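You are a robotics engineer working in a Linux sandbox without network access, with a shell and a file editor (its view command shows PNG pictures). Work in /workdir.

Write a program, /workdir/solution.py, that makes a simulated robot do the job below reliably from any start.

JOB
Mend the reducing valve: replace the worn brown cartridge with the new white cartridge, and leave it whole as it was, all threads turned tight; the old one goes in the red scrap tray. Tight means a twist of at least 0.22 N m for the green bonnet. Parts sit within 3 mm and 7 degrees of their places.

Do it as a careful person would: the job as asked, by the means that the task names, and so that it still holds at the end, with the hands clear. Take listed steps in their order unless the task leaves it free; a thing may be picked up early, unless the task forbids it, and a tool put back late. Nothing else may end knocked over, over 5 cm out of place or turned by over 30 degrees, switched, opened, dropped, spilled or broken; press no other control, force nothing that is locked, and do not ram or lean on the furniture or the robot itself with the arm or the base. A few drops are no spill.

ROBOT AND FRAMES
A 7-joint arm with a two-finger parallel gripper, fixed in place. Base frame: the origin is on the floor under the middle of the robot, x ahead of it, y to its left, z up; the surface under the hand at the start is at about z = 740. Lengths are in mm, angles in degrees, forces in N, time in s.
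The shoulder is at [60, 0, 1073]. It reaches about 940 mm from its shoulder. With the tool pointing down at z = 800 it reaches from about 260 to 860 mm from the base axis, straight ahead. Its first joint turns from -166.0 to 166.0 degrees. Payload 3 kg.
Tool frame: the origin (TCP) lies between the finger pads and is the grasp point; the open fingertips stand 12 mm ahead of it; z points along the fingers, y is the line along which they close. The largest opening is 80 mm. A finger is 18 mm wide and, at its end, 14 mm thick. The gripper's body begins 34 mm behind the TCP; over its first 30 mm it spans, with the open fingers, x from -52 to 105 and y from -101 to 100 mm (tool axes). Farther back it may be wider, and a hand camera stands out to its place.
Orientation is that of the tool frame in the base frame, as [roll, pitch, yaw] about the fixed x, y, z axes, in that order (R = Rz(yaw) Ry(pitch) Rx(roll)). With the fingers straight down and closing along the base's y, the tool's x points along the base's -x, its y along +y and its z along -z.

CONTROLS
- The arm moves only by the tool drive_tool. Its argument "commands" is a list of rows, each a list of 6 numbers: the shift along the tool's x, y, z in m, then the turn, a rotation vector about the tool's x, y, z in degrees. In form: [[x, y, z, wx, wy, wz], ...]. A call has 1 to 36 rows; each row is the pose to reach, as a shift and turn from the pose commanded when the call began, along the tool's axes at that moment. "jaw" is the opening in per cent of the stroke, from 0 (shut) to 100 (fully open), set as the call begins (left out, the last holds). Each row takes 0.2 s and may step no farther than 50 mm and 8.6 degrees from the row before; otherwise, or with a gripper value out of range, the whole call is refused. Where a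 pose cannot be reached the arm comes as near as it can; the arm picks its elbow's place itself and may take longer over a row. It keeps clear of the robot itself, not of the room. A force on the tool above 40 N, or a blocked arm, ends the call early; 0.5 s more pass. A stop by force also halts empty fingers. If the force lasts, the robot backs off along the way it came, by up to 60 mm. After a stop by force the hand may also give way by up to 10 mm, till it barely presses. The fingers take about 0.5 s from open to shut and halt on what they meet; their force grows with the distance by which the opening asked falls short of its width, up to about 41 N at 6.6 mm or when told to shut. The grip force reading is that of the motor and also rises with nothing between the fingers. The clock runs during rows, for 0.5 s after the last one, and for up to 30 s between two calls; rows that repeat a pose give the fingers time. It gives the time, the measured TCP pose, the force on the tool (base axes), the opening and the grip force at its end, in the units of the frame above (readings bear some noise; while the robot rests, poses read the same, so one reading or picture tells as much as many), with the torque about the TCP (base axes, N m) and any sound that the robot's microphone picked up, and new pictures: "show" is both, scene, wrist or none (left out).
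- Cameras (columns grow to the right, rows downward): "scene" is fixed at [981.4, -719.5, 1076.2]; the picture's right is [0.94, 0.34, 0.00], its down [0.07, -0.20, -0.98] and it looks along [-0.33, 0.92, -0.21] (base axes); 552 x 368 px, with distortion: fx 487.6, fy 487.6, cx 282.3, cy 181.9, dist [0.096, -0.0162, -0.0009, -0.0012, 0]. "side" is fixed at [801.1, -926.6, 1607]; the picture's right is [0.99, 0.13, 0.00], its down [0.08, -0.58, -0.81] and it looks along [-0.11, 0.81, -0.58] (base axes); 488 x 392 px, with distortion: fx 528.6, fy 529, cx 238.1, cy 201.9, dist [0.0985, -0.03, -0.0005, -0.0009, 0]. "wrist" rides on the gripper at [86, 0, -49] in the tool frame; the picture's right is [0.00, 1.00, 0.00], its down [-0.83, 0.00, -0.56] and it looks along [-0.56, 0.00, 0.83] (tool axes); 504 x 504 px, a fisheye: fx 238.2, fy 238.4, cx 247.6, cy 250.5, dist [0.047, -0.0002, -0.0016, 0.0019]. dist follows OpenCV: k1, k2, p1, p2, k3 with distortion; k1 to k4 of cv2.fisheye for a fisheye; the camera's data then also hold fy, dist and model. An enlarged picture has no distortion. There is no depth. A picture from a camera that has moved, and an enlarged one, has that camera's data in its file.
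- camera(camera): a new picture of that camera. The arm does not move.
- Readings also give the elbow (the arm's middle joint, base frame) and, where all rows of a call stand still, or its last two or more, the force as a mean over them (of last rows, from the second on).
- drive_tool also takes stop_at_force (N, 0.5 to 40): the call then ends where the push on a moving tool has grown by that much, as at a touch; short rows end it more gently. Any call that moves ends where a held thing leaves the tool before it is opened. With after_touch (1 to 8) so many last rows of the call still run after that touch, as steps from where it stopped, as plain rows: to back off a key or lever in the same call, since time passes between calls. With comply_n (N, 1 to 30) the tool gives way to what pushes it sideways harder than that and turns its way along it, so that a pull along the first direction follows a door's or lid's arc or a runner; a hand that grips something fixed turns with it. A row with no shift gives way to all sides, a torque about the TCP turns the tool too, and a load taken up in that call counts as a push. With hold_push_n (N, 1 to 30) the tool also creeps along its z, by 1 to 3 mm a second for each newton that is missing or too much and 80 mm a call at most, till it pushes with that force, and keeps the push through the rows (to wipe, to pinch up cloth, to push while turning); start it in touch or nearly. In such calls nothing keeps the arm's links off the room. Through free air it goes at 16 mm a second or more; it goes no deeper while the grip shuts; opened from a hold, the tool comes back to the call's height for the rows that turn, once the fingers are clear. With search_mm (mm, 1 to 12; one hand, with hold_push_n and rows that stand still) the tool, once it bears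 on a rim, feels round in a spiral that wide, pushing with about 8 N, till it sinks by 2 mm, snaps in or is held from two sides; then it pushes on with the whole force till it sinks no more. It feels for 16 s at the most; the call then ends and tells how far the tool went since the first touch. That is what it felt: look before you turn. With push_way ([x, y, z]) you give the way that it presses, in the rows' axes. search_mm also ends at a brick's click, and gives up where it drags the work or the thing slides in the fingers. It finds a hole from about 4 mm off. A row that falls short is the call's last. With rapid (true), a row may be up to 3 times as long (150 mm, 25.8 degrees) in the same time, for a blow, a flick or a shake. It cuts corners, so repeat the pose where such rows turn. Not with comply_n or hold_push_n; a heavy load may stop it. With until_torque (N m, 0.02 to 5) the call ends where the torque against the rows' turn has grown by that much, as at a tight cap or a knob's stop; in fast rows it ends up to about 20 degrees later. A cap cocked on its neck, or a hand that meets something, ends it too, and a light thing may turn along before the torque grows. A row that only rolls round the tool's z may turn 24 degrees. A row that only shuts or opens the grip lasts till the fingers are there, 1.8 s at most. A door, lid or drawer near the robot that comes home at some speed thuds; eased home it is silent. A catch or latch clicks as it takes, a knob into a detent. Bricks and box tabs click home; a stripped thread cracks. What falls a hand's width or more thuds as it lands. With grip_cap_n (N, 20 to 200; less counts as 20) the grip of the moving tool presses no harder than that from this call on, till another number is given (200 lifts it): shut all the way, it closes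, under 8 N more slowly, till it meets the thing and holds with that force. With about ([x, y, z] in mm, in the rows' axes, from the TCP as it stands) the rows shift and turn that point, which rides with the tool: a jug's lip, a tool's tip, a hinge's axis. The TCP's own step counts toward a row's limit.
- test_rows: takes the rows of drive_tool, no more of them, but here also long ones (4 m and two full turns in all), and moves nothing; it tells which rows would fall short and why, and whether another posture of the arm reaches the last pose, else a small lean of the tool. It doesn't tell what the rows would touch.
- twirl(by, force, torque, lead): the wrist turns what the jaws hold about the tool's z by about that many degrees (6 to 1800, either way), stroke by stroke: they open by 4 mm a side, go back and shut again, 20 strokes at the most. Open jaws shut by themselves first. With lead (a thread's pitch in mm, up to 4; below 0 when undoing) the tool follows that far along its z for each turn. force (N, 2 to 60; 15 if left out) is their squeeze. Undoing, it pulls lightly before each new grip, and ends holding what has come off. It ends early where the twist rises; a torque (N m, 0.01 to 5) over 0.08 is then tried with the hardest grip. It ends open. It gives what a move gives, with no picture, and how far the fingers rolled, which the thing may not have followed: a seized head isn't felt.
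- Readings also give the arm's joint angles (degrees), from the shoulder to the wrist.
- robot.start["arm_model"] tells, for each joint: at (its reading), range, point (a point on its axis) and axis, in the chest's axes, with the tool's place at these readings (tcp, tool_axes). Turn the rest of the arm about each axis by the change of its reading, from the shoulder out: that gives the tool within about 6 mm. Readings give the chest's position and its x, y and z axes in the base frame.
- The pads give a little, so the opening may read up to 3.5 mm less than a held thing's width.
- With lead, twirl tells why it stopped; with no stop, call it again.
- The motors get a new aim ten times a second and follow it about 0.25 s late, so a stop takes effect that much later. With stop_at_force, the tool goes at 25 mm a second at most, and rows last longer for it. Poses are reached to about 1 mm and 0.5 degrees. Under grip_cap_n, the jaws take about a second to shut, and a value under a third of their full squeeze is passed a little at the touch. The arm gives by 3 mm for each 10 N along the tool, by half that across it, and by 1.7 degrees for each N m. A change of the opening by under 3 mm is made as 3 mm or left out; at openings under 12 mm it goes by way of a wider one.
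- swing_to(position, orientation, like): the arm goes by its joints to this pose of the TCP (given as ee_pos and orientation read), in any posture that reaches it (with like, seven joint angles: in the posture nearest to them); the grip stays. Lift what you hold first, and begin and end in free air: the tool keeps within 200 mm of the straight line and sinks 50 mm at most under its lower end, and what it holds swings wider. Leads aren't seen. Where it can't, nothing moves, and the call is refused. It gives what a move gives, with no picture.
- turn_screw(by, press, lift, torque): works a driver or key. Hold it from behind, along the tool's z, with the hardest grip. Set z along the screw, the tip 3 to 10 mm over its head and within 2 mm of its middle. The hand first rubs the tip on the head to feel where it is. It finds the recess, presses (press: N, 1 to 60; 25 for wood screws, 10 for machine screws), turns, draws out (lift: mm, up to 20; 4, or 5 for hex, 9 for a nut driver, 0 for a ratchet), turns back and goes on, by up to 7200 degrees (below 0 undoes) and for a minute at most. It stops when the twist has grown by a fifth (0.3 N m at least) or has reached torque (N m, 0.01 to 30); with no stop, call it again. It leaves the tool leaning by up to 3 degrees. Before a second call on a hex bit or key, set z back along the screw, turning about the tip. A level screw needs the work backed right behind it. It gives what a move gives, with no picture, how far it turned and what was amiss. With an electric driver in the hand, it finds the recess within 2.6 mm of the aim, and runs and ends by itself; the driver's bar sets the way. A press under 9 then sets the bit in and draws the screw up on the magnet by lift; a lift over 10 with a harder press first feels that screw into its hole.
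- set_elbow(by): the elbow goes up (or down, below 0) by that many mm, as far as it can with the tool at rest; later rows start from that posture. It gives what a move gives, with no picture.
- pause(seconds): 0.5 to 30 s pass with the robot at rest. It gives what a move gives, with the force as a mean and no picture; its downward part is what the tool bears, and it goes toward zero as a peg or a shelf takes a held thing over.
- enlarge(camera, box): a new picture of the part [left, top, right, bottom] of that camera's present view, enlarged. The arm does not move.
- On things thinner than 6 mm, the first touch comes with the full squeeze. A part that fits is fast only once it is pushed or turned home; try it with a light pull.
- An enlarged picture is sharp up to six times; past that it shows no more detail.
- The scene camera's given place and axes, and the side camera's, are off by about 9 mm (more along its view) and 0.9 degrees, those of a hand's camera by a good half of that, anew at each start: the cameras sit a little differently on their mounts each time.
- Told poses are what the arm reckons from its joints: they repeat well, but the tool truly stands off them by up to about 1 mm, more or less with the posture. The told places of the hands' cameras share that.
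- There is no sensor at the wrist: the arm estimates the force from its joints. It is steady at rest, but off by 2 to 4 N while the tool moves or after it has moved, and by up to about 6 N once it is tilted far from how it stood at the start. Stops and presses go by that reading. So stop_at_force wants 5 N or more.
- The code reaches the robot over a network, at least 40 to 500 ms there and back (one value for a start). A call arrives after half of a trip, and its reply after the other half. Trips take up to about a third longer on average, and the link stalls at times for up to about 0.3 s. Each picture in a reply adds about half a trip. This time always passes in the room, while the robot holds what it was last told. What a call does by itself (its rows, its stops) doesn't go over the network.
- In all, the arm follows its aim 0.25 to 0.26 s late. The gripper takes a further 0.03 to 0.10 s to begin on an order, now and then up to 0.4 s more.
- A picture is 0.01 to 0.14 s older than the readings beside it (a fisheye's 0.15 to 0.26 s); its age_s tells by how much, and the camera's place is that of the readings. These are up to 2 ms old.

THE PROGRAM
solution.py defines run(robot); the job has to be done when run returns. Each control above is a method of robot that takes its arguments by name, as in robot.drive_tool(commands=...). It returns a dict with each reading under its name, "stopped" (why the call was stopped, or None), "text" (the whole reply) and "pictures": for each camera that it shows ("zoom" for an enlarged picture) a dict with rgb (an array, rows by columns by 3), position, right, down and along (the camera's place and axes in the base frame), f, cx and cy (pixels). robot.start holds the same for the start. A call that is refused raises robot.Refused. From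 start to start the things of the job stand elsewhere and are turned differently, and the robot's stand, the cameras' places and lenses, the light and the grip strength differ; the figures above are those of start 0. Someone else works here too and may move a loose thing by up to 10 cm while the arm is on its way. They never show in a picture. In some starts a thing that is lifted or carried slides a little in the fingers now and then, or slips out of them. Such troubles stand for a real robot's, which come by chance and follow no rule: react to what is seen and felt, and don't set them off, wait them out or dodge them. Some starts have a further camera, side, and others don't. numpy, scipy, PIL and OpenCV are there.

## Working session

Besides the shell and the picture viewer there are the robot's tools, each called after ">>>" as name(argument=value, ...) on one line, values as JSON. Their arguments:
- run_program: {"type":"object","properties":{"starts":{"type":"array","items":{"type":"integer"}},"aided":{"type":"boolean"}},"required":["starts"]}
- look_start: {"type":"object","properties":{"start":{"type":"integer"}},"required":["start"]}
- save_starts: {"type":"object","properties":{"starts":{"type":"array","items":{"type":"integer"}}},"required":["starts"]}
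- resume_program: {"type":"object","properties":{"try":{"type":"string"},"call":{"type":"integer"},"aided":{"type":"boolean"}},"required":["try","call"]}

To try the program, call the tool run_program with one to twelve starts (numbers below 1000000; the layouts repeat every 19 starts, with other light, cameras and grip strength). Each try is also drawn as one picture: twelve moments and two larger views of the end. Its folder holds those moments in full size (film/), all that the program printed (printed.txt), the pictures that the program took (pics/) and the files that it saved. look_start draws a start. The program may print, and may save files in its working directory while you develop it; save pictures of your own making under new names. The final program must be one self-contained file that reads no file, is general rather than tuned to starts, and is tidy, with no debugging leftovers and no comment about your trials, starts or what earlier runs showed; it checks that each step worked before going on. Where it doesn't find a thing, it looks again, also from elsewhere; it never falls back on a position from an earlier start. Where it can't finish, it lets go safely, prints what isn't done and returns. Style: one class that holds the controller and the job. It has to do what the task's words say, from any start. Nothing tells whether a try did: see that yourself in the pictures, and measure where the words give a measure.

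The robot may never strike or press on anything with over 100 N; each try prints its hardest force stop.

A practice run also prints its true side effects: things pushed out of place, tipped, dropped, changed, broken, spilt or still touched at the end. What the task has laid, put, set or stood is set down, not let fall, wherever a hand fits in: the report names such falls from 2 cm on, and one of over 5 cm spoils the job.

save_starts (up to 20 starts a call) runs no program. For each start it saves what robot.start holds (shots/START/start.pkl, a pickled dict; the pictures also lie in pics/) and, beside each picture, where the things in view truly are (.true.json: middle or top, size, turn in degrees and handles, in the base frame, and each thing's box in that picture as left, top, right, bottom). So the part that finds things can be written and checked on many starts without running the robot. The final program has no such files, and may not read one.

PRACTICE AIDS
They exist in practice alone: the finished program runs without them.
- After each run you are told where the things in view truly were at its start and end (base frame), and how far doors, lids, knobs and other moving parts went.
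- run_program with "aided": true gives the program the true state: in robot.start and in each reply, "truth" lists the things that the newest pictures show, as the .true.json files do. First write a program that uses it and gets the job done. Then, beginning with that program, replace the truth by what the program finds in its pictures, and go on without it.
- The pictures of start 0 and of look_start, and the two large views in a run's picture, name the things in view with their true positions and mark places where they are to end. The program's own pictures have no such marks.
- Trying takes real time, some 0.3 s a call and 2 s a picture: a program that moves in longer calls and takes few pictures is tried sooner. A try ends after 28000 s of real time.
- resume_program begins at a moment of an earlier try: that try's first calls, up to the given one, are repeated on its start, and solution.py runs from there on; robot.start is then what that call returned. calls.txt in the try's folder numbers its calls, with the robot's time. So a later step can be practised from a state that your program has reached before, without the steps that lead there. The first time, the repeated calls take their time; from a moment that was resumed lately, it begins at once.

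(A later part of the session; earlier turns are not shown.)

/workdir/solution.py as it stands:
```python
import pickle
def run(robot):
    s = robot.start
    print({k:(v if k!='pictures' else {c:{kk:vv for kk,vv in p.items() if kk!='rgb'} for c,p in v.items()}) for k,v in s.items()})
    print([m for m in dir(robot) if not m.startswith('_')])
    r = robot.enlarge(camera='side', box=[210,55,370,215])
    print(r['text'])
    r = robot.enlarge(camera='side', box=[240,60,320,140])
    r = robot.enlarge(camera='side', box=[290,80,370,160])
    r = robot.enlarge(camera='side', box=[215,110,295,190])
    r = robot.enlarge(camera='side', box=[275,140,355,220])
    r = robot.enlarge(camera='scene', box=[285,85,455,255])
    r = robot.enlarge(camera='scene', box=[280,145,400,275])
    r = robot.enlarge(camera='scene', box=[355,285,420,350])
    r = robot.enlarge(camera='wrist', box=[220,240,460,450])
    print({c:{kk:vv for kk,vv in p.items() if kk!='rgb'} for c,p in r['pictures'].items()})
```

View /workdir/pics/board.png

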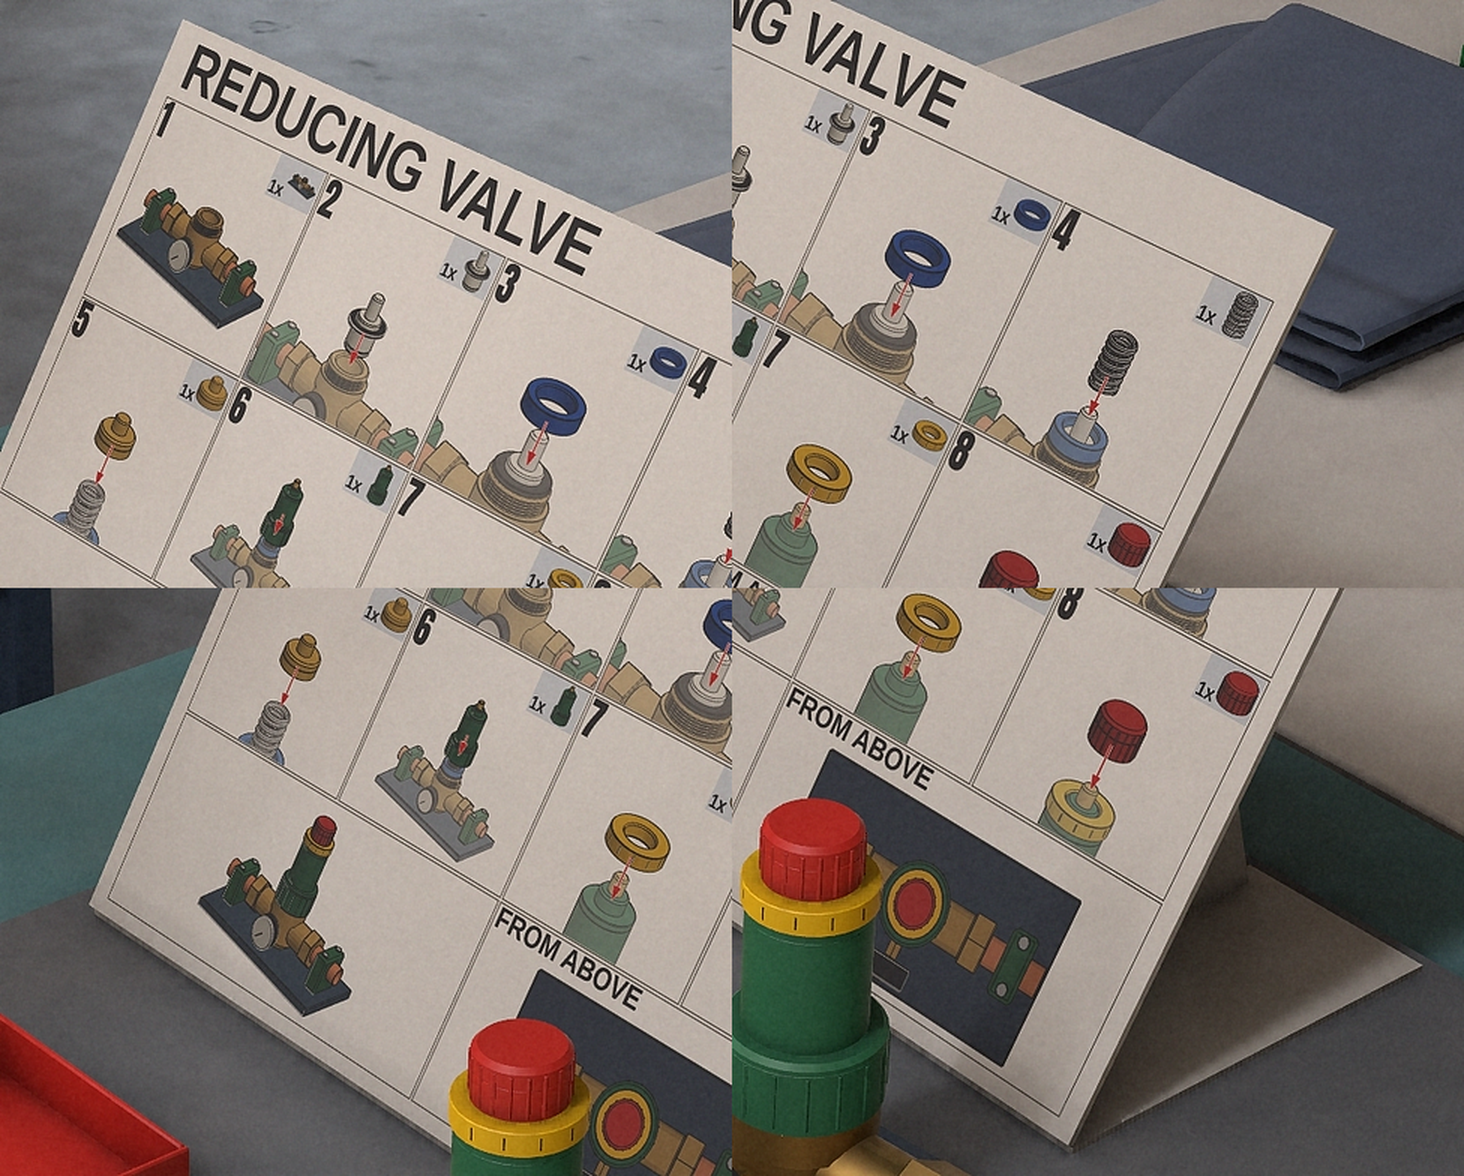

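View /workdir/pics/all_scene.png

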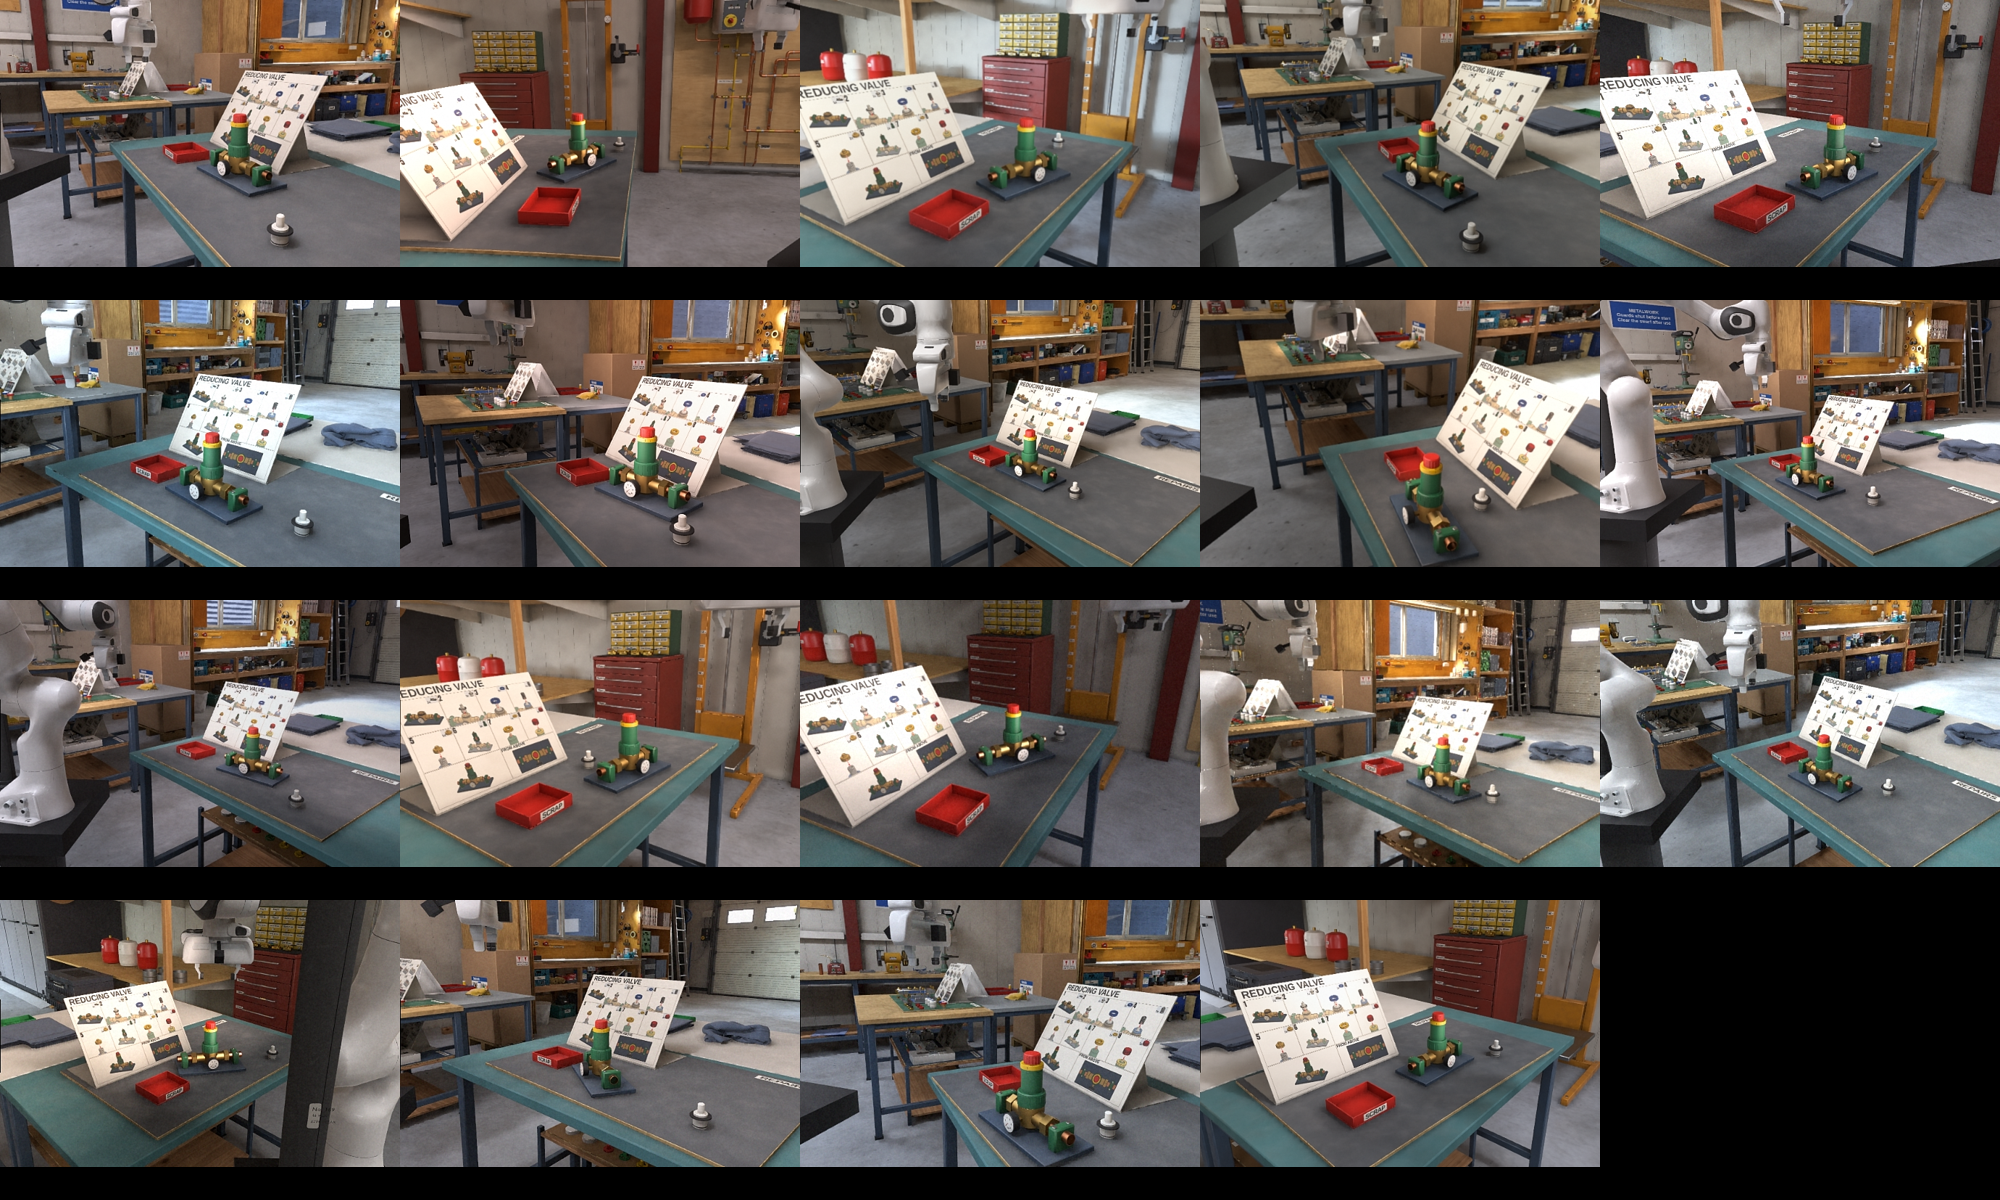

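View /workdir/pics/all_wrist.png

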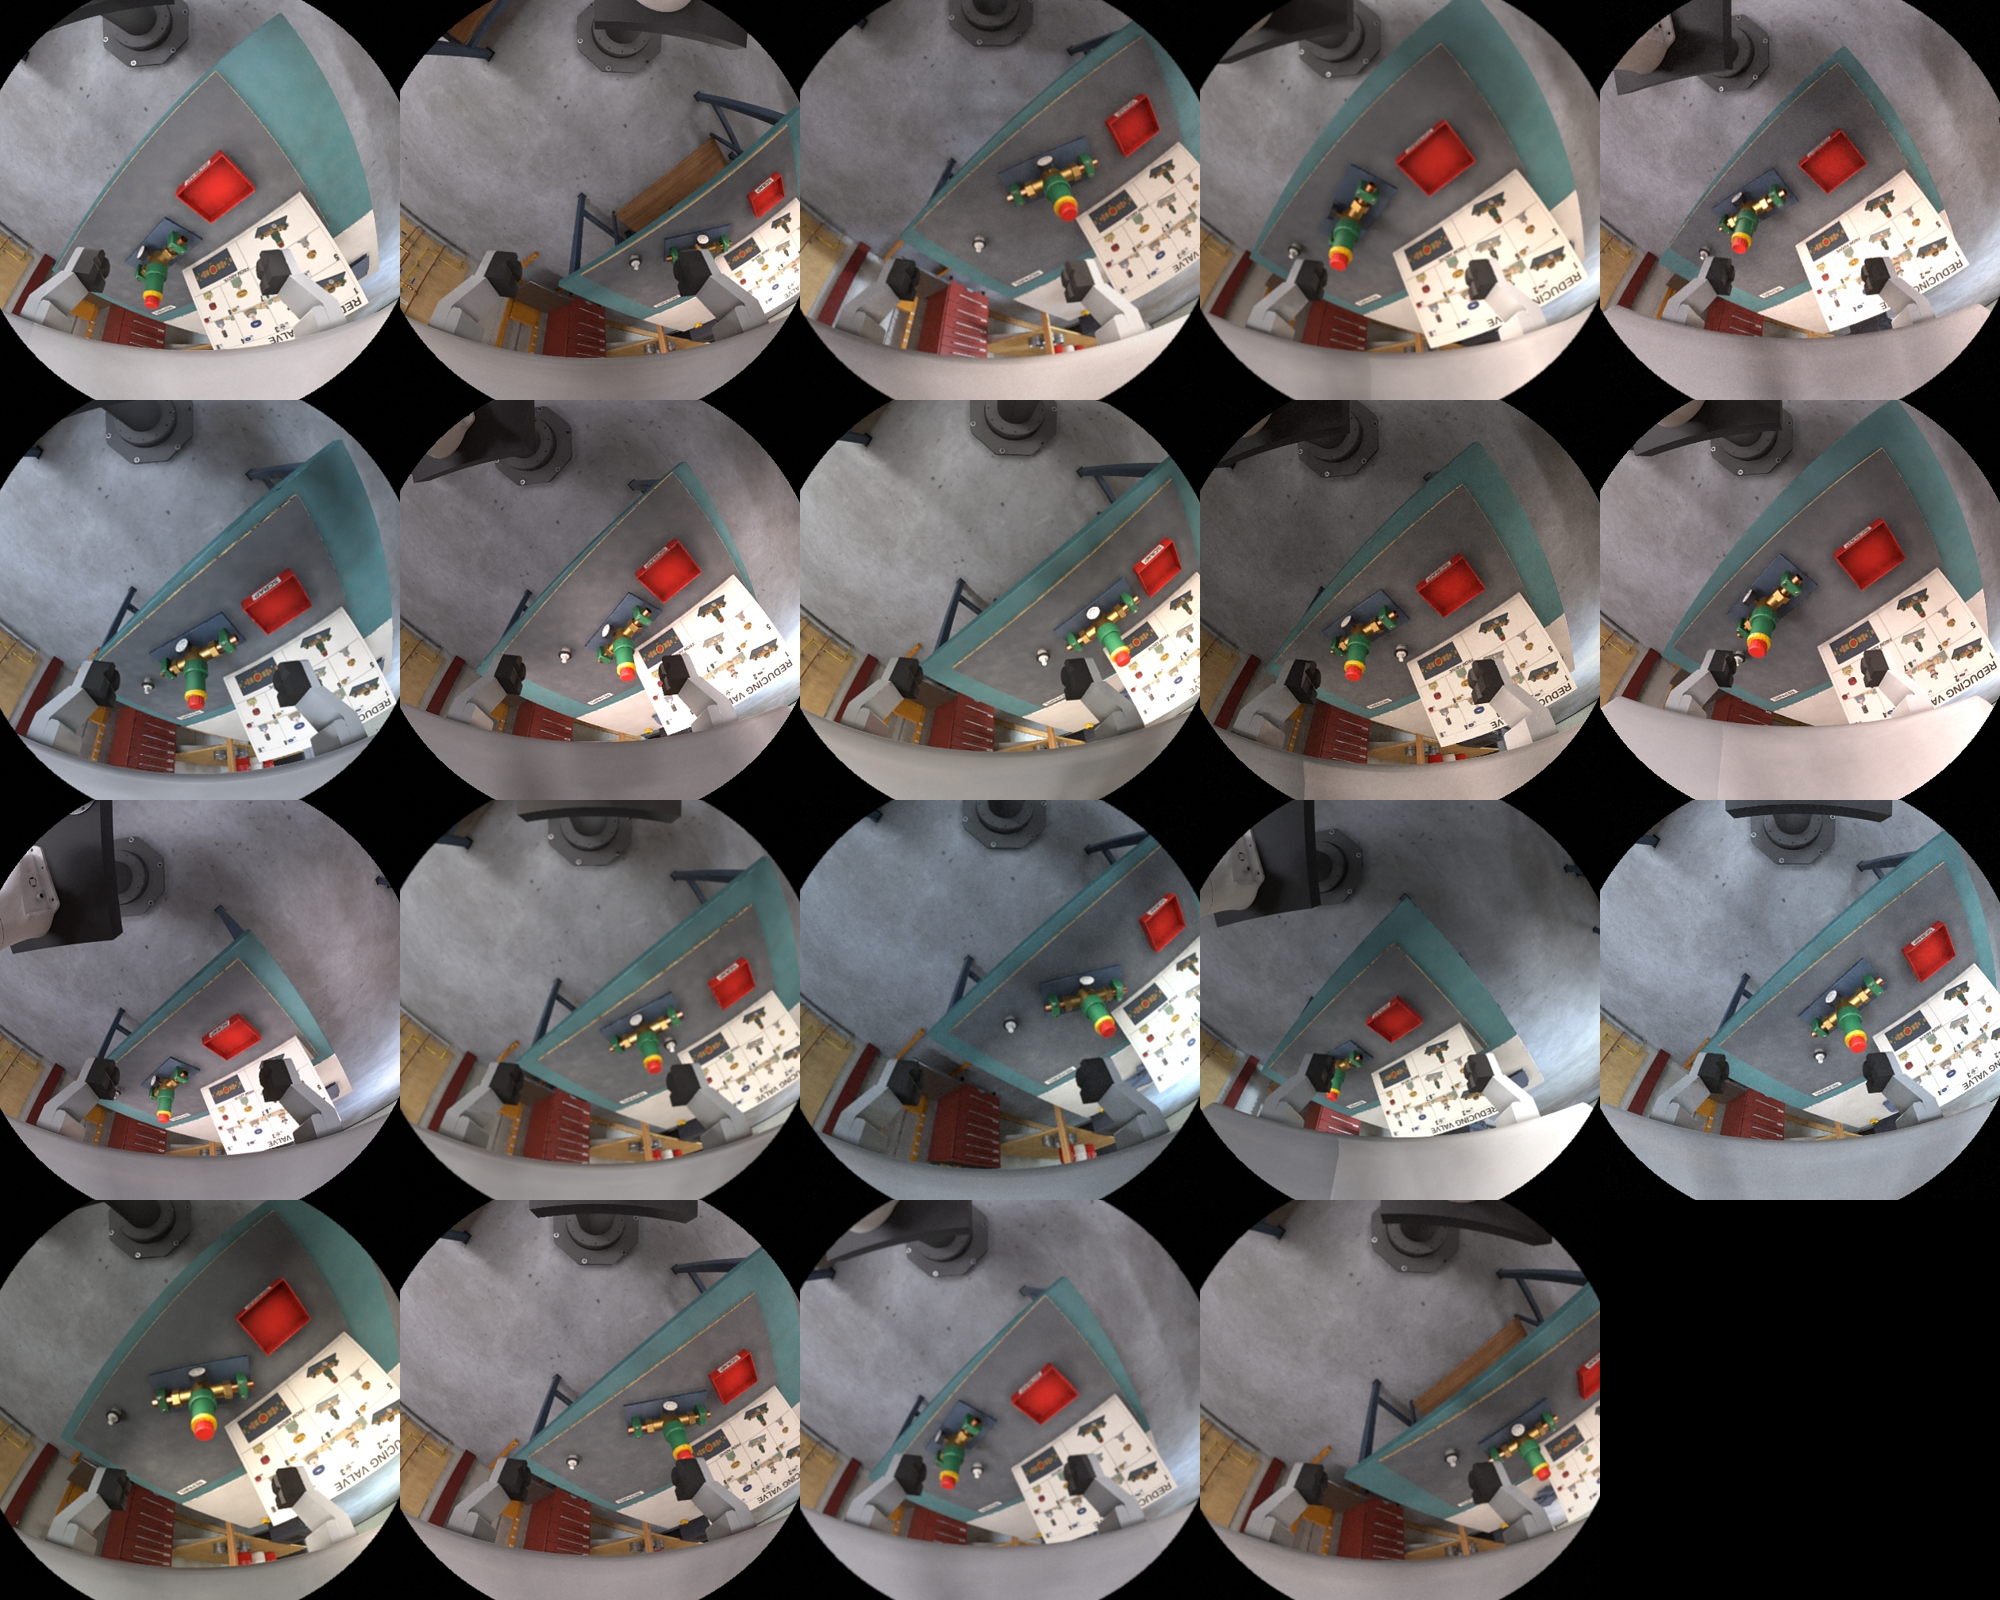

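```bash
mkdir -p /workdir/dev; cd /workdir; cat > dev/explib.py <<'E'
import numpy as np, pickle
from scipy.spatial.transform import Rotation as Rot
np.set_printoptions(precision=2, suppress=True, linewidth=160)
def down(yaw=0.0, tilt=0.0):
    # yaw 0: tool x along base -x
    return (Rot.from_euler('z', yaw, degrees=True)*Rot.from_euler('y', -tilt, degrees=True)).as_matrix() @ np.diag([-1.,1.,-1.])
class X:
    def __init__(s, robot):
        s.r=robot; s.last=robot.start; s.T={}; s.note(robot.start)
    def note(s, o, tag=None):
        if 'ee_pos' in o:
            s.last=o; s.p=np.array(o['ee_pos']); s.R=Rot.from_euler('xyz',o['orientation'],degrees=True).as_matrix()
        for t in o.get('truth',[]) or []:
            if 'centre' in t: s.T[t['name']]=t
        if tag:
            extra=[l for l in o['text'].split('\n') if not l.split(':')[0] in ('time','ee_pos','orientation','force','moment','finger_gap','finger_force','joint angles','elbow','chest position','chest axes')]
            print(tag,'t',o.get('time'),'p',o.get('ee_pos'),'o',o.get('orientation'),'F',o.get('force'),'M',o.get('moment'),'gap',o.get('finger_gap'),o.get('finger_force'),'q',o.get('joint angles'),'|',o['stopped'],extra)
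        return o
    def go(s,p=None,R=None,step=40,deg=8,tag='go',hold=0,**kw):
        p=s.p if p is None else np.array(p,float); R=s.R if R is None else R
        d=s.R.T@(p-s.p); w=Rot.from_matrix(s.R.T@R).as_rotvec(degrees=True)
        n=int(max(1,np.ceil(np.linalg.norm(d)/step),np.ceil(np.linalg.norm(w)/deg)))
        rows=[list(d*k/n/1000)+list(w*k/n) for k in range(1,n+1)]
        rows+= [rows[-1]]*hold
        return s.note(s.r.drive_tool(commands=rows,**kw),tag)
    def rel(s,d,step=40,tag='rel',hold=0,**kw):
        return s.go(s.p+np.array(d,float),None,step=step,tag=tag,hold=hold,**kw)
    def jaw(s,mm,n=1,**kw):
        return s.note(s.r.drive_tool(commands=[[0]*6]*n,jaw=mm/0.8,**kw),'jaw')
    def pic(s,cam='wrist'):
        return s.note(s.r.camera(camera=cam))['pictures'][cam]
    def proj(s,c,P):
        v=np.array(P,float)-c['position']; x,y,z=v@c['right'],v@c['down'],v@c['along']
        if c.get('model')=='fisheye':
            r=np.hypot(x,y); t=np.arctan2(r,z); k=c['dist']; td=t*(1+k[0]*t**2+k[1]*t**4+k[2]*t**6+k[3]*t**8)
            return np.array([c['cx']+c['f']*td*x/r,c['cy']+c['fy']*td*y/r])
        return np.array([c['cx']+c['f']*x/z,c['cy']+c['f']*y/z])
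    def zoom(s,P,size,cam='wrist',c=None):
        c=c or s.pic(cam); u=s.proj(c,P); h=c['f']*size/2/np.linalg.norm(np.array(P)-c['position'])
        box=[int(u[0]-h),int(u[1]-h),int(u[0]+h),int(u[1]+h)]
        o=s.r.enlarge(camera=cam,box=box); s.note(o); z=o['pictures']['zoom']
        print('zoom',cam,box,o['text'],{k:v for k,v in z.items() if k!='rgb'})
        return z
    def truth(s):
        for k,t in s.T.items(): print('   ',k,t['centre'],t['size'],t['yaw'],t['tilt'],t['foot_top_z'])
E
cat > dev/e1.py <<'E'
def run(robot):
    x=X(robot); x.truth()
    V=np.array(x.T['red setting knob']['centre'])
    R=down(18)
    x.go([V[0],V[1],1000],R,hold=1)
    x.zoom([V[0],V[1],900],100)
    x.go([V[0],V[1],950],R,hold=1)
    x.zoom([V[0],V[1],900],100)
    x.jaw(55)
    x.go([V[0],V[1],917],R,step=10,hold=2)
    x.jaw(0,n=3)
    x.zoom([V[0],V[1],910],70)
    for i in range(6):
        x.note(robot.drive_tool(commands=[[0,0,-0.002,0,0,0]]*3),'pull')
    x.rel([0,0,30],step=10)
    x.zoom([V[0],V[1],920],100)
    x.zoom([V[0],V[1],920],120,'scene')
    x.truth()
E
cat dev/explib.py dev/e1.py > solution.py
```

```text
(no output)
```

>>> run_program(starts=[3], aided=true)

```text
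start 3: the program ran to its end; ended at 23 s after 22 calls; force stops 0; side effects: rv knob is still touched; picture: runs/003_start3/film.png
truly, at the start (base frame, mm): reducing valve body middle [585.0, 192.0, 788.0], turned -32.0 degrees; white cartridge middle [730.0, -27.0, 775.0], turned -2.0 degrees; yellow scale ring middle [585.0, 192.0, 898.0], turned -32.0 degrees; green bonnet middle [585.0, 192.0, 864.0], turned -32.0 degrees; red setting knob middle [585.0, 192.0, 913.0], turned -32.0 degrees; red scrap tray top [440.0, 388.0, 753.0], turned -47.0 degrees; red scrap tray middle [440.0, 388.0, 764.0], turned -47.0 degrees; leaflet middle [673.0, 510.0, 882.0], turned -47.0 degrees
truly, at the end (base frame, mm): reducing valve body middle [585.0, 192.0, 788.0], turned -32.0 degrees; white cartridge middle [730.0, -27.0, 775.0], turned -2.0 degrees; yellow scale ring middle [585.0, 192.0, 898.0], turned -32.0 degrees; green bonnet middle [585.0, 192.0, 864.0], turned -32.0 degrees; red setting knob middle [585.0, 191.0, 955.0], turned -32.0 degrees; red scrap tray top [440.0, 388.0, 753.0], turned -47.0 degrees; grey kitting board middle [694.0, 255.0, 744.0], turned -47.0 degrees; red scrap tray middle [440.0, 388.0, 764.0], turned -47.0 degrees; leaflet middle [673.0, 510.0, 882.0], turned -47.0 degrees
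 0.3] M [0.32, -0.02, -0.08] gap 32.9 32.7 q [31.3, 13.7, -11.2, 124.6, 3.5, 42.1, -0.5] | None ['mean force: [-0.4, 0.86, 0.09]', "joints allow a turn about the tool's z of: [150.0, -210.0]", 'heard: pop']
pull t 16.5 p [585.1, 192.3, 924.8] o [-179.6, -0.1, -161.7] F [-0.8, 0.5, 0.4] M [0.19, 0.03, -0.02] gap 32.9 33.0 q [31.3, 13.5, -11.2, 124.6, 3.4, 42.3, -0.4] | None ['mean force: [-0.69, 0.6, 0.16]', "joints allow a turn about the tool's z of: [150.0, -210.0]"]
pull t 17.9 p [585.1, 192.3, 926.9] o [-179.6, -0.1, -161.7] F [-0.4, -1.0, -0.2] M [0.2, 0.03, -0.1] gap 32.9 32.5 q [31.3, 13.3, -11.3, 124.5, 3.3, 42.6, -0.4] | None ['mean force: [-0.54, -0.97, -0.12]', "joints allow a turn about the tool's z of: [150.0, -210.0]"]
pull t 19.3 p [585.0, 192.5, 929.0] o [-179.6, -0.1, -161.7] F [-0.3, -0.7, 0.2] M [0.19, -0.03, -0.07] gap 32.9 32.9 q [31.3, 13.1, -11.3, 124.5, 3.2, 42.8, -0.3] | None ['mean force: [-0.44, -0.8, 0.25]', "joints allow a turn about the tool's z of: [150.0, -210.0]"]
rel t 20.9 p [585.4, 191.8, 959.4] o [-179.6, -0.1, -161.7] F [0.0, 0.1, 0.5] M [0.09, 0.05, -0.06] gap 32.9 32.8 q [31.3, 10.2, -11.4, 123.3, 2.2, 46.9, 0.3] | None ["joints allow a turn about the tool's z of: [120.0, -210.0]"]
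zoom wrist [151, 197, 345, 391] 2.21 times; it has an f, cx and cy of its own {'position': array([ 502.8,  164.9, 1007.7]), 'right': array([-0.32,  0.95, -0.01]), 'down': array([0.78, 0.26, 0.56]), 'along': array([ 0.53,  0.17, -0.83]), 'f': 526.0, 'cx': 250.6, 'cy': 132.3, 'age_s': 0.198}
zoom scene [280, 132, 347, 199] 5.56 times; it has an f, cx and cy of its own {'position': array([ 796. , -600.1, 1159.9]), 'right': array([0.95, 0.32, 0.  ]), 'down': array([ 0.1 , -0.3 , -0.95]), 'along': array([-0.31,  0.9 , -0.31]), 'f': 2657.8, 'cx': 102.6, 'cy': 277.0, 'age_s': 0.114}
    reducing valve body [585.0, 192.0, 788.0] [240.0, 120.0, 78.0] -32.0 0 [749.0, 827.0]
    white cartridge [730.0, -27.0, 775.0] [45.0, 45.0, 52.0] -2.0 0 [749.0, 801.0]
    yellow scale ring [585.0, 192.0, 898.0] [47.0, 47.0, 9.0] -32.0 0 [893.0, 902.0]
    green bonnet [585.0, 192.0, 864.0] [58.0, 58.0, 98.0] -32.0 0 [815.0, 913.0]
    red setting knob [585.0, 191.0, 955.0] [34.0, 34.0, 20.0] -32.0 0 [945.0, 965.0]
    red scrap tray [440.0, 388.0, 764.0] [130.0, 110.0, 30.0] -47.0 0 [749.0, 779.0]
    leaflet [673.0, 510.0, 882.0] [420.0, 193.0, 265.0] -47.0 0 [749.0, 1014.0]
    grey kitting board [694.0, 255.0, 744.0] [860.0, 530.0, 9.0] -47.0 0 [740.0, 749.0]
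```

```bash
cd /workdir; cat > dev/mont.py <<'E'
import sys
from PIL import Image, ImageDraw
def mont(files,out,cols=3,size=500):
    rows=(len(files)+cols-1)//cols
    ims=[Image.open(f).convert('RGB') for f in files]
    for i,m in enumerate(ims):
        k=size/max(m.size); ims[i]=m.resize((int(m.width*k),int(m.height*k)),Image.LANCZOS)
    h=max(m.height for m in ims)
    M=Image.new('RGB',(cols*size,rows*h))
    for i,m in enumerate(ims):
        ImageDraw.Draw(m).text((3,3),files[i].split('/')[-1],fill=(255,255,0))
        M.paste(m,((i%cols)*size,(i//cols)*h))
    M.save(out)
if __name__=='__main__':
    mont(sys.argv[4:],sys.argv[1],int(sys.argv[2]),int(sys.argv[3]))
E
grep -v '^    ' runs/003_start3/printed.txt | cut -c1-330 | head -12; cat runs/003_start3/calls.txt | tail -3; ls runs/003_start3/pics | grep png; python3 dev/mont.py pics/m.png 3 450 runs/003_start3/pics/*zoom.png runs/003_start3/pics/002_wrist.png 2>&1 | tail -1
```

```text
go t 2.4 p [585.1, 191.9, 998.9] o [179.9, 0.0, -161.8] F [0.5, -0.6, -0.6] M [0.03, 0.04, -0.2] gap 80.0 0.1 q [32.1, 6.7, -12.3, 121.5, 1.9, 52.0, 0.6] | None ["joints allow a turn about the tool's z of: [120.0, -210.0]"]
zoom wrist [177, 165, 317, 305] 3.38 times; it has an f, cx and cy of its own {'position': array([ 502.5,  164.8, 1047.1]), 'right': array([-0.31,  0.95,  0.  ]), 'down': array([0.79, 0.26, 0.56]), 'along': array([ 0.53,  0.18, -0.83]), 'f': 804.9, 'cx': 254.1, 'cy': 309.9, 'age_s': 0.19}
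go t 4.7 p [585.0, 192.2, 950.8] o [179.9, -0.1, -162.4] F [0.9, 0.7, 0.4] M [-0.01, 0.1, -0.07] gap 80.0 0.1 q [31.6, 10.9, -11.7, 123.8, 3.2, 45.7, 0.2] | None ["joints allow a turn about the tool's z of: [120.0, -210.0]"]
zoom wrist [157, 190, 337, 371] 2.48 times; it has an f, cx and cy of its own {'position': array([501.8, 165.3, 998.9]), 'right': array([-0.3 ,  0.95,  0.  ]), 'down': array([0.79, 0.25, 0.56]), 'along': array([ 0.53,  0.17, -0.83]), 'f': 589.7, 'cx': 253.6, 'cy': 162.8, 'age_s': 0.198}
jaw t 6.7 p [584.5, 192.1, 950.7] o [179.9, -0.1, -162.3] F [1.2, 0.6, 0.9] M [0.04, 0.12, -0.08] gap 55.0 0.0 q [31.6, 10.8, -11.7, 123.9, 3.2, 45.6, 0.2] | None ['mean force: [1.25, 0.49, 0.97]', "joints allow a turn about the tool's z of: [120.0, -210.0]"]
go t 8.7 p [585.0, 192.3, 917.1] o [-179.6, -0.1, -161.8] F [1.3, -0.8, 2.0] M [0.13, 0.14, 0.0] gap 55.0 0.1 q [31.3, 14.4, -11.2, 124.8, 3.6, 41.3, -0.5] | None ['mean force: [1.15, -0.7, 1.82]', "joints allow a turn about the tool's z of: [150.0, -220.0]"]
jaw t 10.2 p [584.7, 193.1, 917.3] o [-179.7, -0.1, -161.7] F [-0.4, 1.4, 0.9] M [0.13, 0.09, 0.05] gap 32.9 32.8 q [31.3, 14.3, -11.1, 124.8, 3.7, 41.4, -0.6] | None ['mean force: [0.12, 0.85, 1.28]', "joints allow a turn about the tool's z of: [150.0, -220.0]"]
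zoom wrist [164, 266, 326, 428] 2.45 times; it has an f, cx and cy of its own {'position': array([502.5, 166. , 965.6]), 'right': array([-0.32,  0.95, -0.01]), 'down': array([0.78, 0.26, 0.56]), 'along': array([ 0.53,  0.17, -0.83]), 'f': 582.6, 'cx': 260.4, 'cy': -38.1, 'age_s': 0.178}
pull t 12.4 p [584.7, 193.1, 917.3] o [-179.7, -0.1, -161.7] F [1.3, 1.9, -3.3] M [0.13, 0.05, 0.04] gap 32.9 33.1 q [31.3, 14.3, -11.1, 124.8, 3.7, 41.4, -0.6] | None ['mean force: [1.01, 1.93, -2.6]', "joints allow a turn about the tool's z of: [150.0, -220.0]"]
pull t 13.7 p [584.7, 193.1, 917.3] o [-179.7, -0.2, -161.7] F [2.1, 2.3, -5.2] M [0.14, 0.05, 0.03] gap 32.9 32.1 q [31.3, 14.3, -11.1, 124.8, 3.6, 41.4, -0.6] | None ['mean force: [2.0, 2.28, -5.32]', "joints allow a turn about the tool's z of: [150.0, -220.0]"]
pull t 15.1 p [585.0, 192.3, 923.0] o [-179.7, -0.1, -161.7] F [-0.5, 1.0, 0.3] M [0.32, -0.02, -0.08] gap 32.9 32.7 q [31.3, 13.7, -11.2, 124.6, 3.5, 42.1, -0.5] | None ['mean force: [-0.4, 0.86, 0.09]', "joints allow a turn about the tool's z of: [150.0, -210.0]", 'heard: pop']
pull t 16.5 p [585.1, 192.3, 924.8] o [-179.6, -0.1, -161.7] F [-0.8, 0.5, 0.4] M [0.19, 0.03, -0.02] gap 32.9 33.0 q [31.3, 13.5, -11.2, 124.6, 3.4, 42.3, -0.4] | None ['mean force: [-0.69, 0.6, 0.16]', "joints allow a turn about the tool's z of: [150.0, -210.0]"]
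20 21.6 s enlarge
21 22.0 s camera
22 22.4 s enlarge
000_scene.png
000_side.png
000_wrist.png
002_wrist.png
003_zoom.png
005_wrist.png
006_zoom.png
011_wrist.png
013_zoom.png
022_wrist.png
023_zoom.png
025_scene.png
026_zoom.png
```

```bash
cd /workdir; python3 dev/mont.py pics/m.png 3 450 runs/003_start3/pics/*zoom.png runs/003_start3/pics/011_wrist.png
```

```text
(no output)
```

View /workdir/pics/m.png

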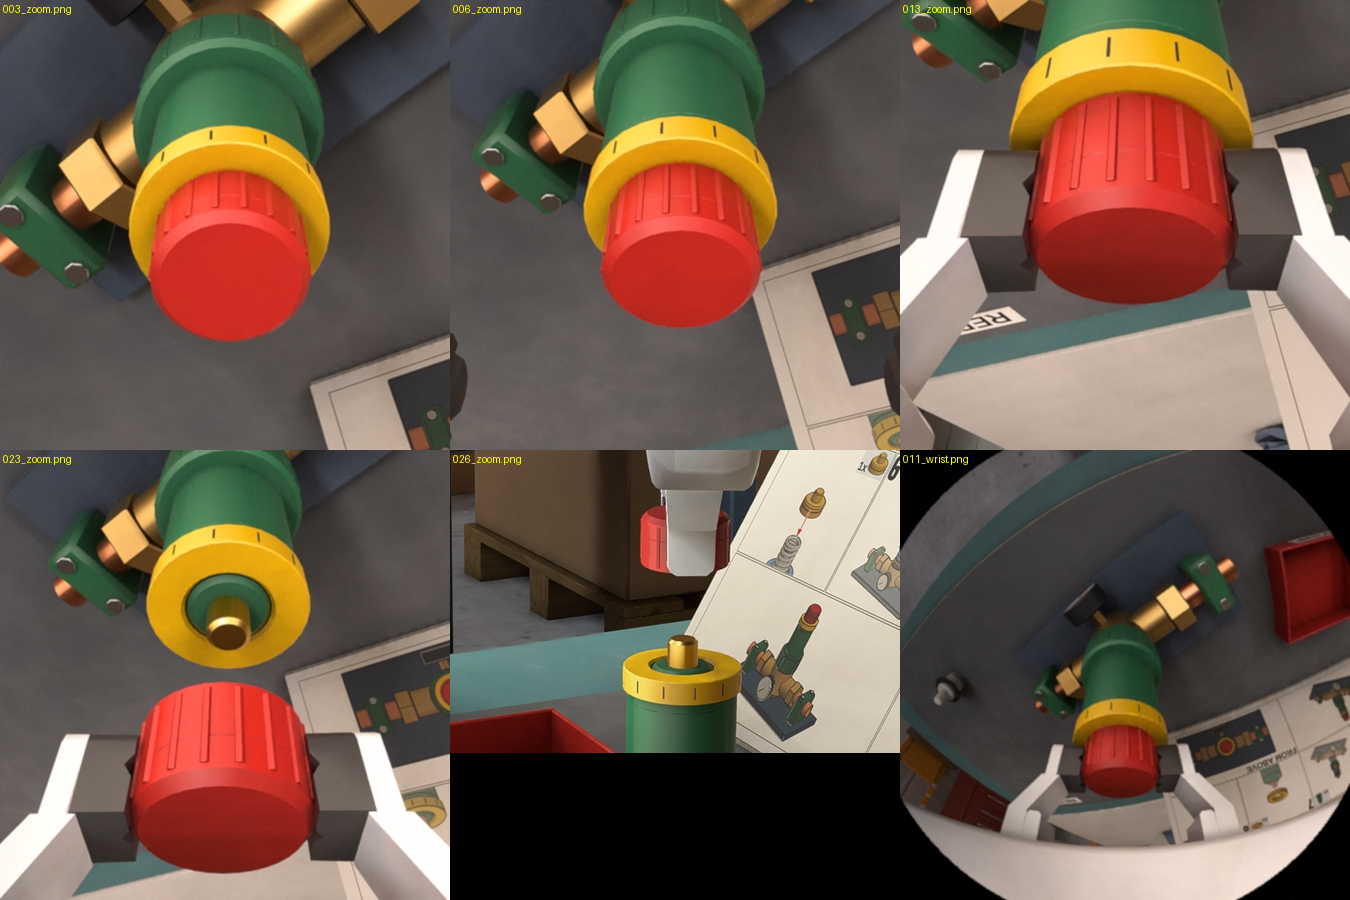

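```bash
cd /workdir; cat > dev/e2.py <<'E'
def setdown(x,xy,z,open_to,zsafe=1000):
    x.go([x.p[0],x.p[1],zsafe])
    x.go([xy[0],xy[1],zsafe])
    x.go([xy[0],xy[1],z+8],hold=1)
    x.rel([0,0,-14],step=2,stop_at_force=5,tag='touch')
    x.jaw(open_to)
    x.go([xy[0],xy[1],zsafe])
def run(robot):
    x=X(robot)
    V=np.array([585,192.])
    R=down(18)
    setdown(x,[380,300],749+14,55)
    x.jaw(70)
    x.go([V[0],V[1],1000],R)
    x.go([V[0],V[1],920],R,hold=1)
    x.go([V[0],V[1],905],R,hold=1)
    x.jaw(0,n=3)
    x.zoom([V[0],V[1],900],80)
    for i in range(4):
        x.note(robot.drive_tool(commands=[[0,0,-0.002,0,0,0]]*3),'pull')
    x.rel([0,0,30],step=10)
    x.zoom([V[0],V[1],910],100)
    x.truth()
    setdown(x,[330,350],749+12,70)
    x.go([V[0],V[1],1000],R)
    x.go([V[0],V[1],940],R,hold=1)
    x.zoom([V[0],V[1],900],100)
    x.zoom([V[0],V[1],870],140,'scene')
    x.go([V[0],V[1],885],R,step=20,hold=1)
    x.jaw(0,n=3)
    x.zoom([V[0],V[1],880],100)
    x.note(robot.twirl(by=-720,force=40,lead=-2),'twirl')
    x.pic('scene'); x.truth()
E
cat dev/explib.py dev/e2.py > solution.py
```

```text
(no output)
```

>>> resume_program(try="003_start3", call=22, aided=true)

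```text
start 3: the program ran to its end; ended at 130 s after 38 calls; force stops 0; side effects: none; picture: runs/004_start3/film.png
truly, at the start (base frame, mm): reducing valve body middle [585.0, 192.0, 788.0], turned -32.0 degrees; white cartridge middle [730.0, -27.0, 775.0], turned -2.0 degrees; yellow scale ring middle [585.0, 192.0, 898.0], turned -32.0 degrees; green bonnet middle [585.0, 192.0, 864.0], turned -32.0 degrees; red setting knob middle [585.0, 192.0, 913.0], turned -32.0 degrees; red scrap tray top [440.0, 388.0, 753.0], turned -47.0 degrees; red scrap tray middle [440.0, 388.0, 764.0], turned -47.0 degrees; leaflet middle [673.0, 510.0, 882.0], turned -47.0 degrees
truly, at the end (base frame, mm): reducing valve body middle [585.0, 192.0, 788.0], turned -32.0 degrees; white cartridge middle [730.0, -27.0, 775.0], turned -2.0 degrees; yellow scale ring middle [330.0, 350.0, 753.0], turned -31.0 degrees; green bonnet middle [585.0, 192.0, 868.0], turned -32.0 degrees; red setting knob middle [380.0, 299.0, 759.0], turned -33.0 degrees; red scrap tray top [440.0, 387.0, 753.0], turned -47.0 degrees; grey kitting board middle [694.0, 255.0, 744.0], turned -47.0 degrees; red scrap tray middle [440.0, 387.0, 764.0], turned -47.0 degrees; leaflet middle [673.0, 510.0, 882.0], turned -47.0 degrees
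p [584.7, 191.0, 939.7] o [-179.7, 0.1, -162.1] F [0.5, 1.2, -0.1] M [-0.1, 0.14, -0.02] gap 70.2 0.1 q [29.8, 11.7, -9.9, 124.5, 2.5, 43.8, 0.4] | None ["joints allow a turn about the tool's z of: [120.0, -210.0]"]
zoom wrist [153, 198, 346, 391] 2.22 times; it has an f, cx and cy of its own {'position': array([502. , 164.4, 987.4]), 'right': array([-0.31,  0.95, -0.  ]), 'down': array([0.78, 0.26, 0.56]), 'along': array([ 0.54,  0.17, -0.83]), 'f': 529.1, 'cx': 246.3, 'cy': 130.3, 'age_s': 0.174}
zoom scene [275, 154, 351, 231] 4.83 times; it has an f, cx and cy of its own {'position': array([ 796. , -600.1, 1159.9]), 'right': array([0.95, 0.32, 0.  ]), 'down': array([ 0.1 , -0.3 , -0.95]), 'along': array([-0.31,  0.9 , -0.31]), 'f': 2309.1, 'cx': 127.9, 'cy': 134.9, 'age_s': 0.109}
go t 68.9 p [585.2, 191.9, 885.4] o [179.9, -0.1, -162.0] F [0.8, -0.6, 1.2] M [0.13, 0.11, -0.12] gap 70.2 0.0 q [31.8, 18.0, -11.7, 125.3, 6.1, 37.4, -2.2] | None ["joints allow a turn about the tool's z of: [150.0, -250.0]"]
jaw t 70.5 p [584.6, 193.3, 885.5] o [179.9, -0.1, -161.8] F [-0.5, 1.3, 1.3] M [0.23, 0.03, -0.01] gap 43.2 32.9 q [31.8, 18.0, -11.6, 125.3, 6.1, 37.4, -2.2] | None ['mean force: [-0.33, 1.25, 1.28]', "joints allow a turn about the tool's z of: [150.0, -250.0]"]
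zoom wrist [128, 234, 362, 468] 1.46 times; it has an f, cx and cy of its own {'position': array([502.5, 165.7, 933.7]), 'right': array([-0.31,  0.95,  0.  ]), 'down': array([0.79, 0.26, 0.56]), 'along': array([ 0.53,  0.18, -0.83]), 'f': 348.6, 'cx': 258.7, 'cy': 29.7, 'age_s': 0.183}
twirl t 129.9 p [583.7, 193.0, 891.0] o [179.4, 0.9, 18.3] F [-0.2, 0.7, 0.5] M [-0.01, -0.04, -0.1] gap 65.2 0.0 q [-17.9, 21.9, 38.5, 124.1, -21.4, 41.4, -163.2] | None ['mean force: [-0.15, 0.67, 0.41]', 'fingers rolled: -720.0', 'strokes: 6']
    reducing valve body [585.0, 192.0, 788.0] [240.0, 120.0, 78.0] -32.0 0 [749.0, 827.0]
    white cartridge [730.0, -27.0, 775.0] [45.0, 45.0, 52.0] -2.0 0 [749.0, 801.0]
    yellow scale ring [330.0, 350.0, 753.0] [47.0, 47.0, 9.0] -31.0 0 [749.0, 758.0]
    green bonnet [585.0, 192.0, 868.0] [58.0, 58.0, 98.0] -32.0 0 [819.0, 917.0]
    red setting knob [380.0, 299.0, 759.0] [34.0, 34.0, 20.0] -33.0 0 [749.0, 769.0]
    grey kitting board [694.0, 255.0, 744.0] [860.0, 530.0, 9.0] -47.0 0 [740.0, 749.0]
    red scrap tray [440.0, 387.0, 764.0] [130.0, 110.0, 30.0] -47.0 0 [749.0, 779.0]
    leaflet [673.0, 510.0, 882.0] [420.0, 193.0, 265.0] -47.0 0 [749.0, 1014.0]
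```

```bash
cd /workdir; cat > dev/pp.sh <<'E'
#!/bin/bash
# print a run's log compactly
sed -E "s/\"joints allow[^\"]*\"//; s/ q \[[^]]*\]//; s/\{'position.*//; s/it has an f.*//" $1/printed.txt | cut -c1-${2:-220}
E
chmod +x dev/pp.sh; dev/pp.sh runs/004_start3 | grep -E '^(touch|jaw|pull)'; tail -3 runs/004_start3/calls.txt; python3 dev/mont.py pics/m.png 3 450 runs/004_start3/pics/*zoom.png $(ls runs/004_start3/pics/*scene.png | tail -1)
```

```text
touch t 30.0 p [379.6, 300.1, 763.6] o [-179.9, 0.1, -161.9] F [0.1, 0.6, 2.5] M [0.1, 0.01, -0.03] gap 32.9 32.5 | stopped in row 6: the force on the tool changed by as much as was asked; the commanded pose now lies on 
jaw t 31.2 p [379.6, 300.1, 763.7] o [-179.9, 0.1, -161.9] F [0.1, 0.6, 2.6] M [0.08, 0.01, -0.02] gap 54.9 0.2 | None ['mean force: [0.07, 0.6, 2.45]', ]
jaw t 34.5 p [380.3, 300.0, 1000.1] o [-179.9, 0.2, -161.9] F [0.6, -1.1, 2.0] M [0.16, 0.1, -0.06] gap 69.9 0.1 | None ['mean force: [0.69, -1.1, 2.04]', ]
jaw t 40.9 p [584.5, 192.3, 905.2] o [179.9, 0.2, -162.2] F [-1.6, 1.2, 0.5] M [0.23, 0.02, 0.08] gap 45.1 32.7 | None ['mean force: [-1.26, 0.53, 0.55]', ]
pull t 43.1 p [584.4, 192.2, 906.8] o [180.0, 0.2, -162.2] F [-2.0, 1.3, -1.0] M [0.26, -0.2, -0.05] gap 45.1 33.0 | None ['mean force: [-1.98, 1.25, -0.97]', ]
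pull t 44.5 p [584.3, 192.3, 908.3] o [180.0, 0.2, -162.2] F [-1.8, 1.3, -0.8] M [0.24, -0.24, -0.12] gap 45.1 32.8 | None ['mean force: [-1.86, 1.37, -0.91]', ]
pull t 45.8 p [584.8, 192.4, 911.0] o [180.0, 0.1, -162.2] F [-2.2, 1.2, -0.8] M [0.22, -0.06, -0.02] gap 45.1 32.5 | None ['mean force: [-1.88, 1.3, -0.71]', ]
pull t 47.2 p [585.0, 191.4, 912.9] o [-180.0, 0.2, -162.3] F [-0.4, -1.1, -0.3] M [0.17, -0.05, 0.05] gap 45.1 32.9 | None ['mean force: [-0.57, -0.86, -0.2]', ]
touch t 57.1 p [329.2, 350.4, 761.0] o [-180.0, 0.2, -162.3] F [0.1, 0.5, 1.4] M [0.09, 0.07, -0.01] gap 45.1 32.9 | stopped in row 6: the force on the tool changed by as much as was asked; the commanded pose now lies on
jaw t 58.4 p [329.2, 350.4, 761.0] o [-180.0, 0.2, -162.3] F [0.4, 0.5, 1.2] M [0.1, 0.06, -0.02] gap 70.2 0.0 | None ['mean force: [0.32, 0.45, 1.18]', ]
jaw t 70.5 p [584.6, 193.3, 885.5] o [179.9, -0.1, -161.8] F [-0.5, 1.3, 1.3] M [0.23, 0.03, -0.01] gap 43.2 32.9 | None ['mean force: [-0.33, 1.25, 1.28]', ]
58 71.2 s enlarge
59 129.9 s twirl
60 130.1 s camera
```

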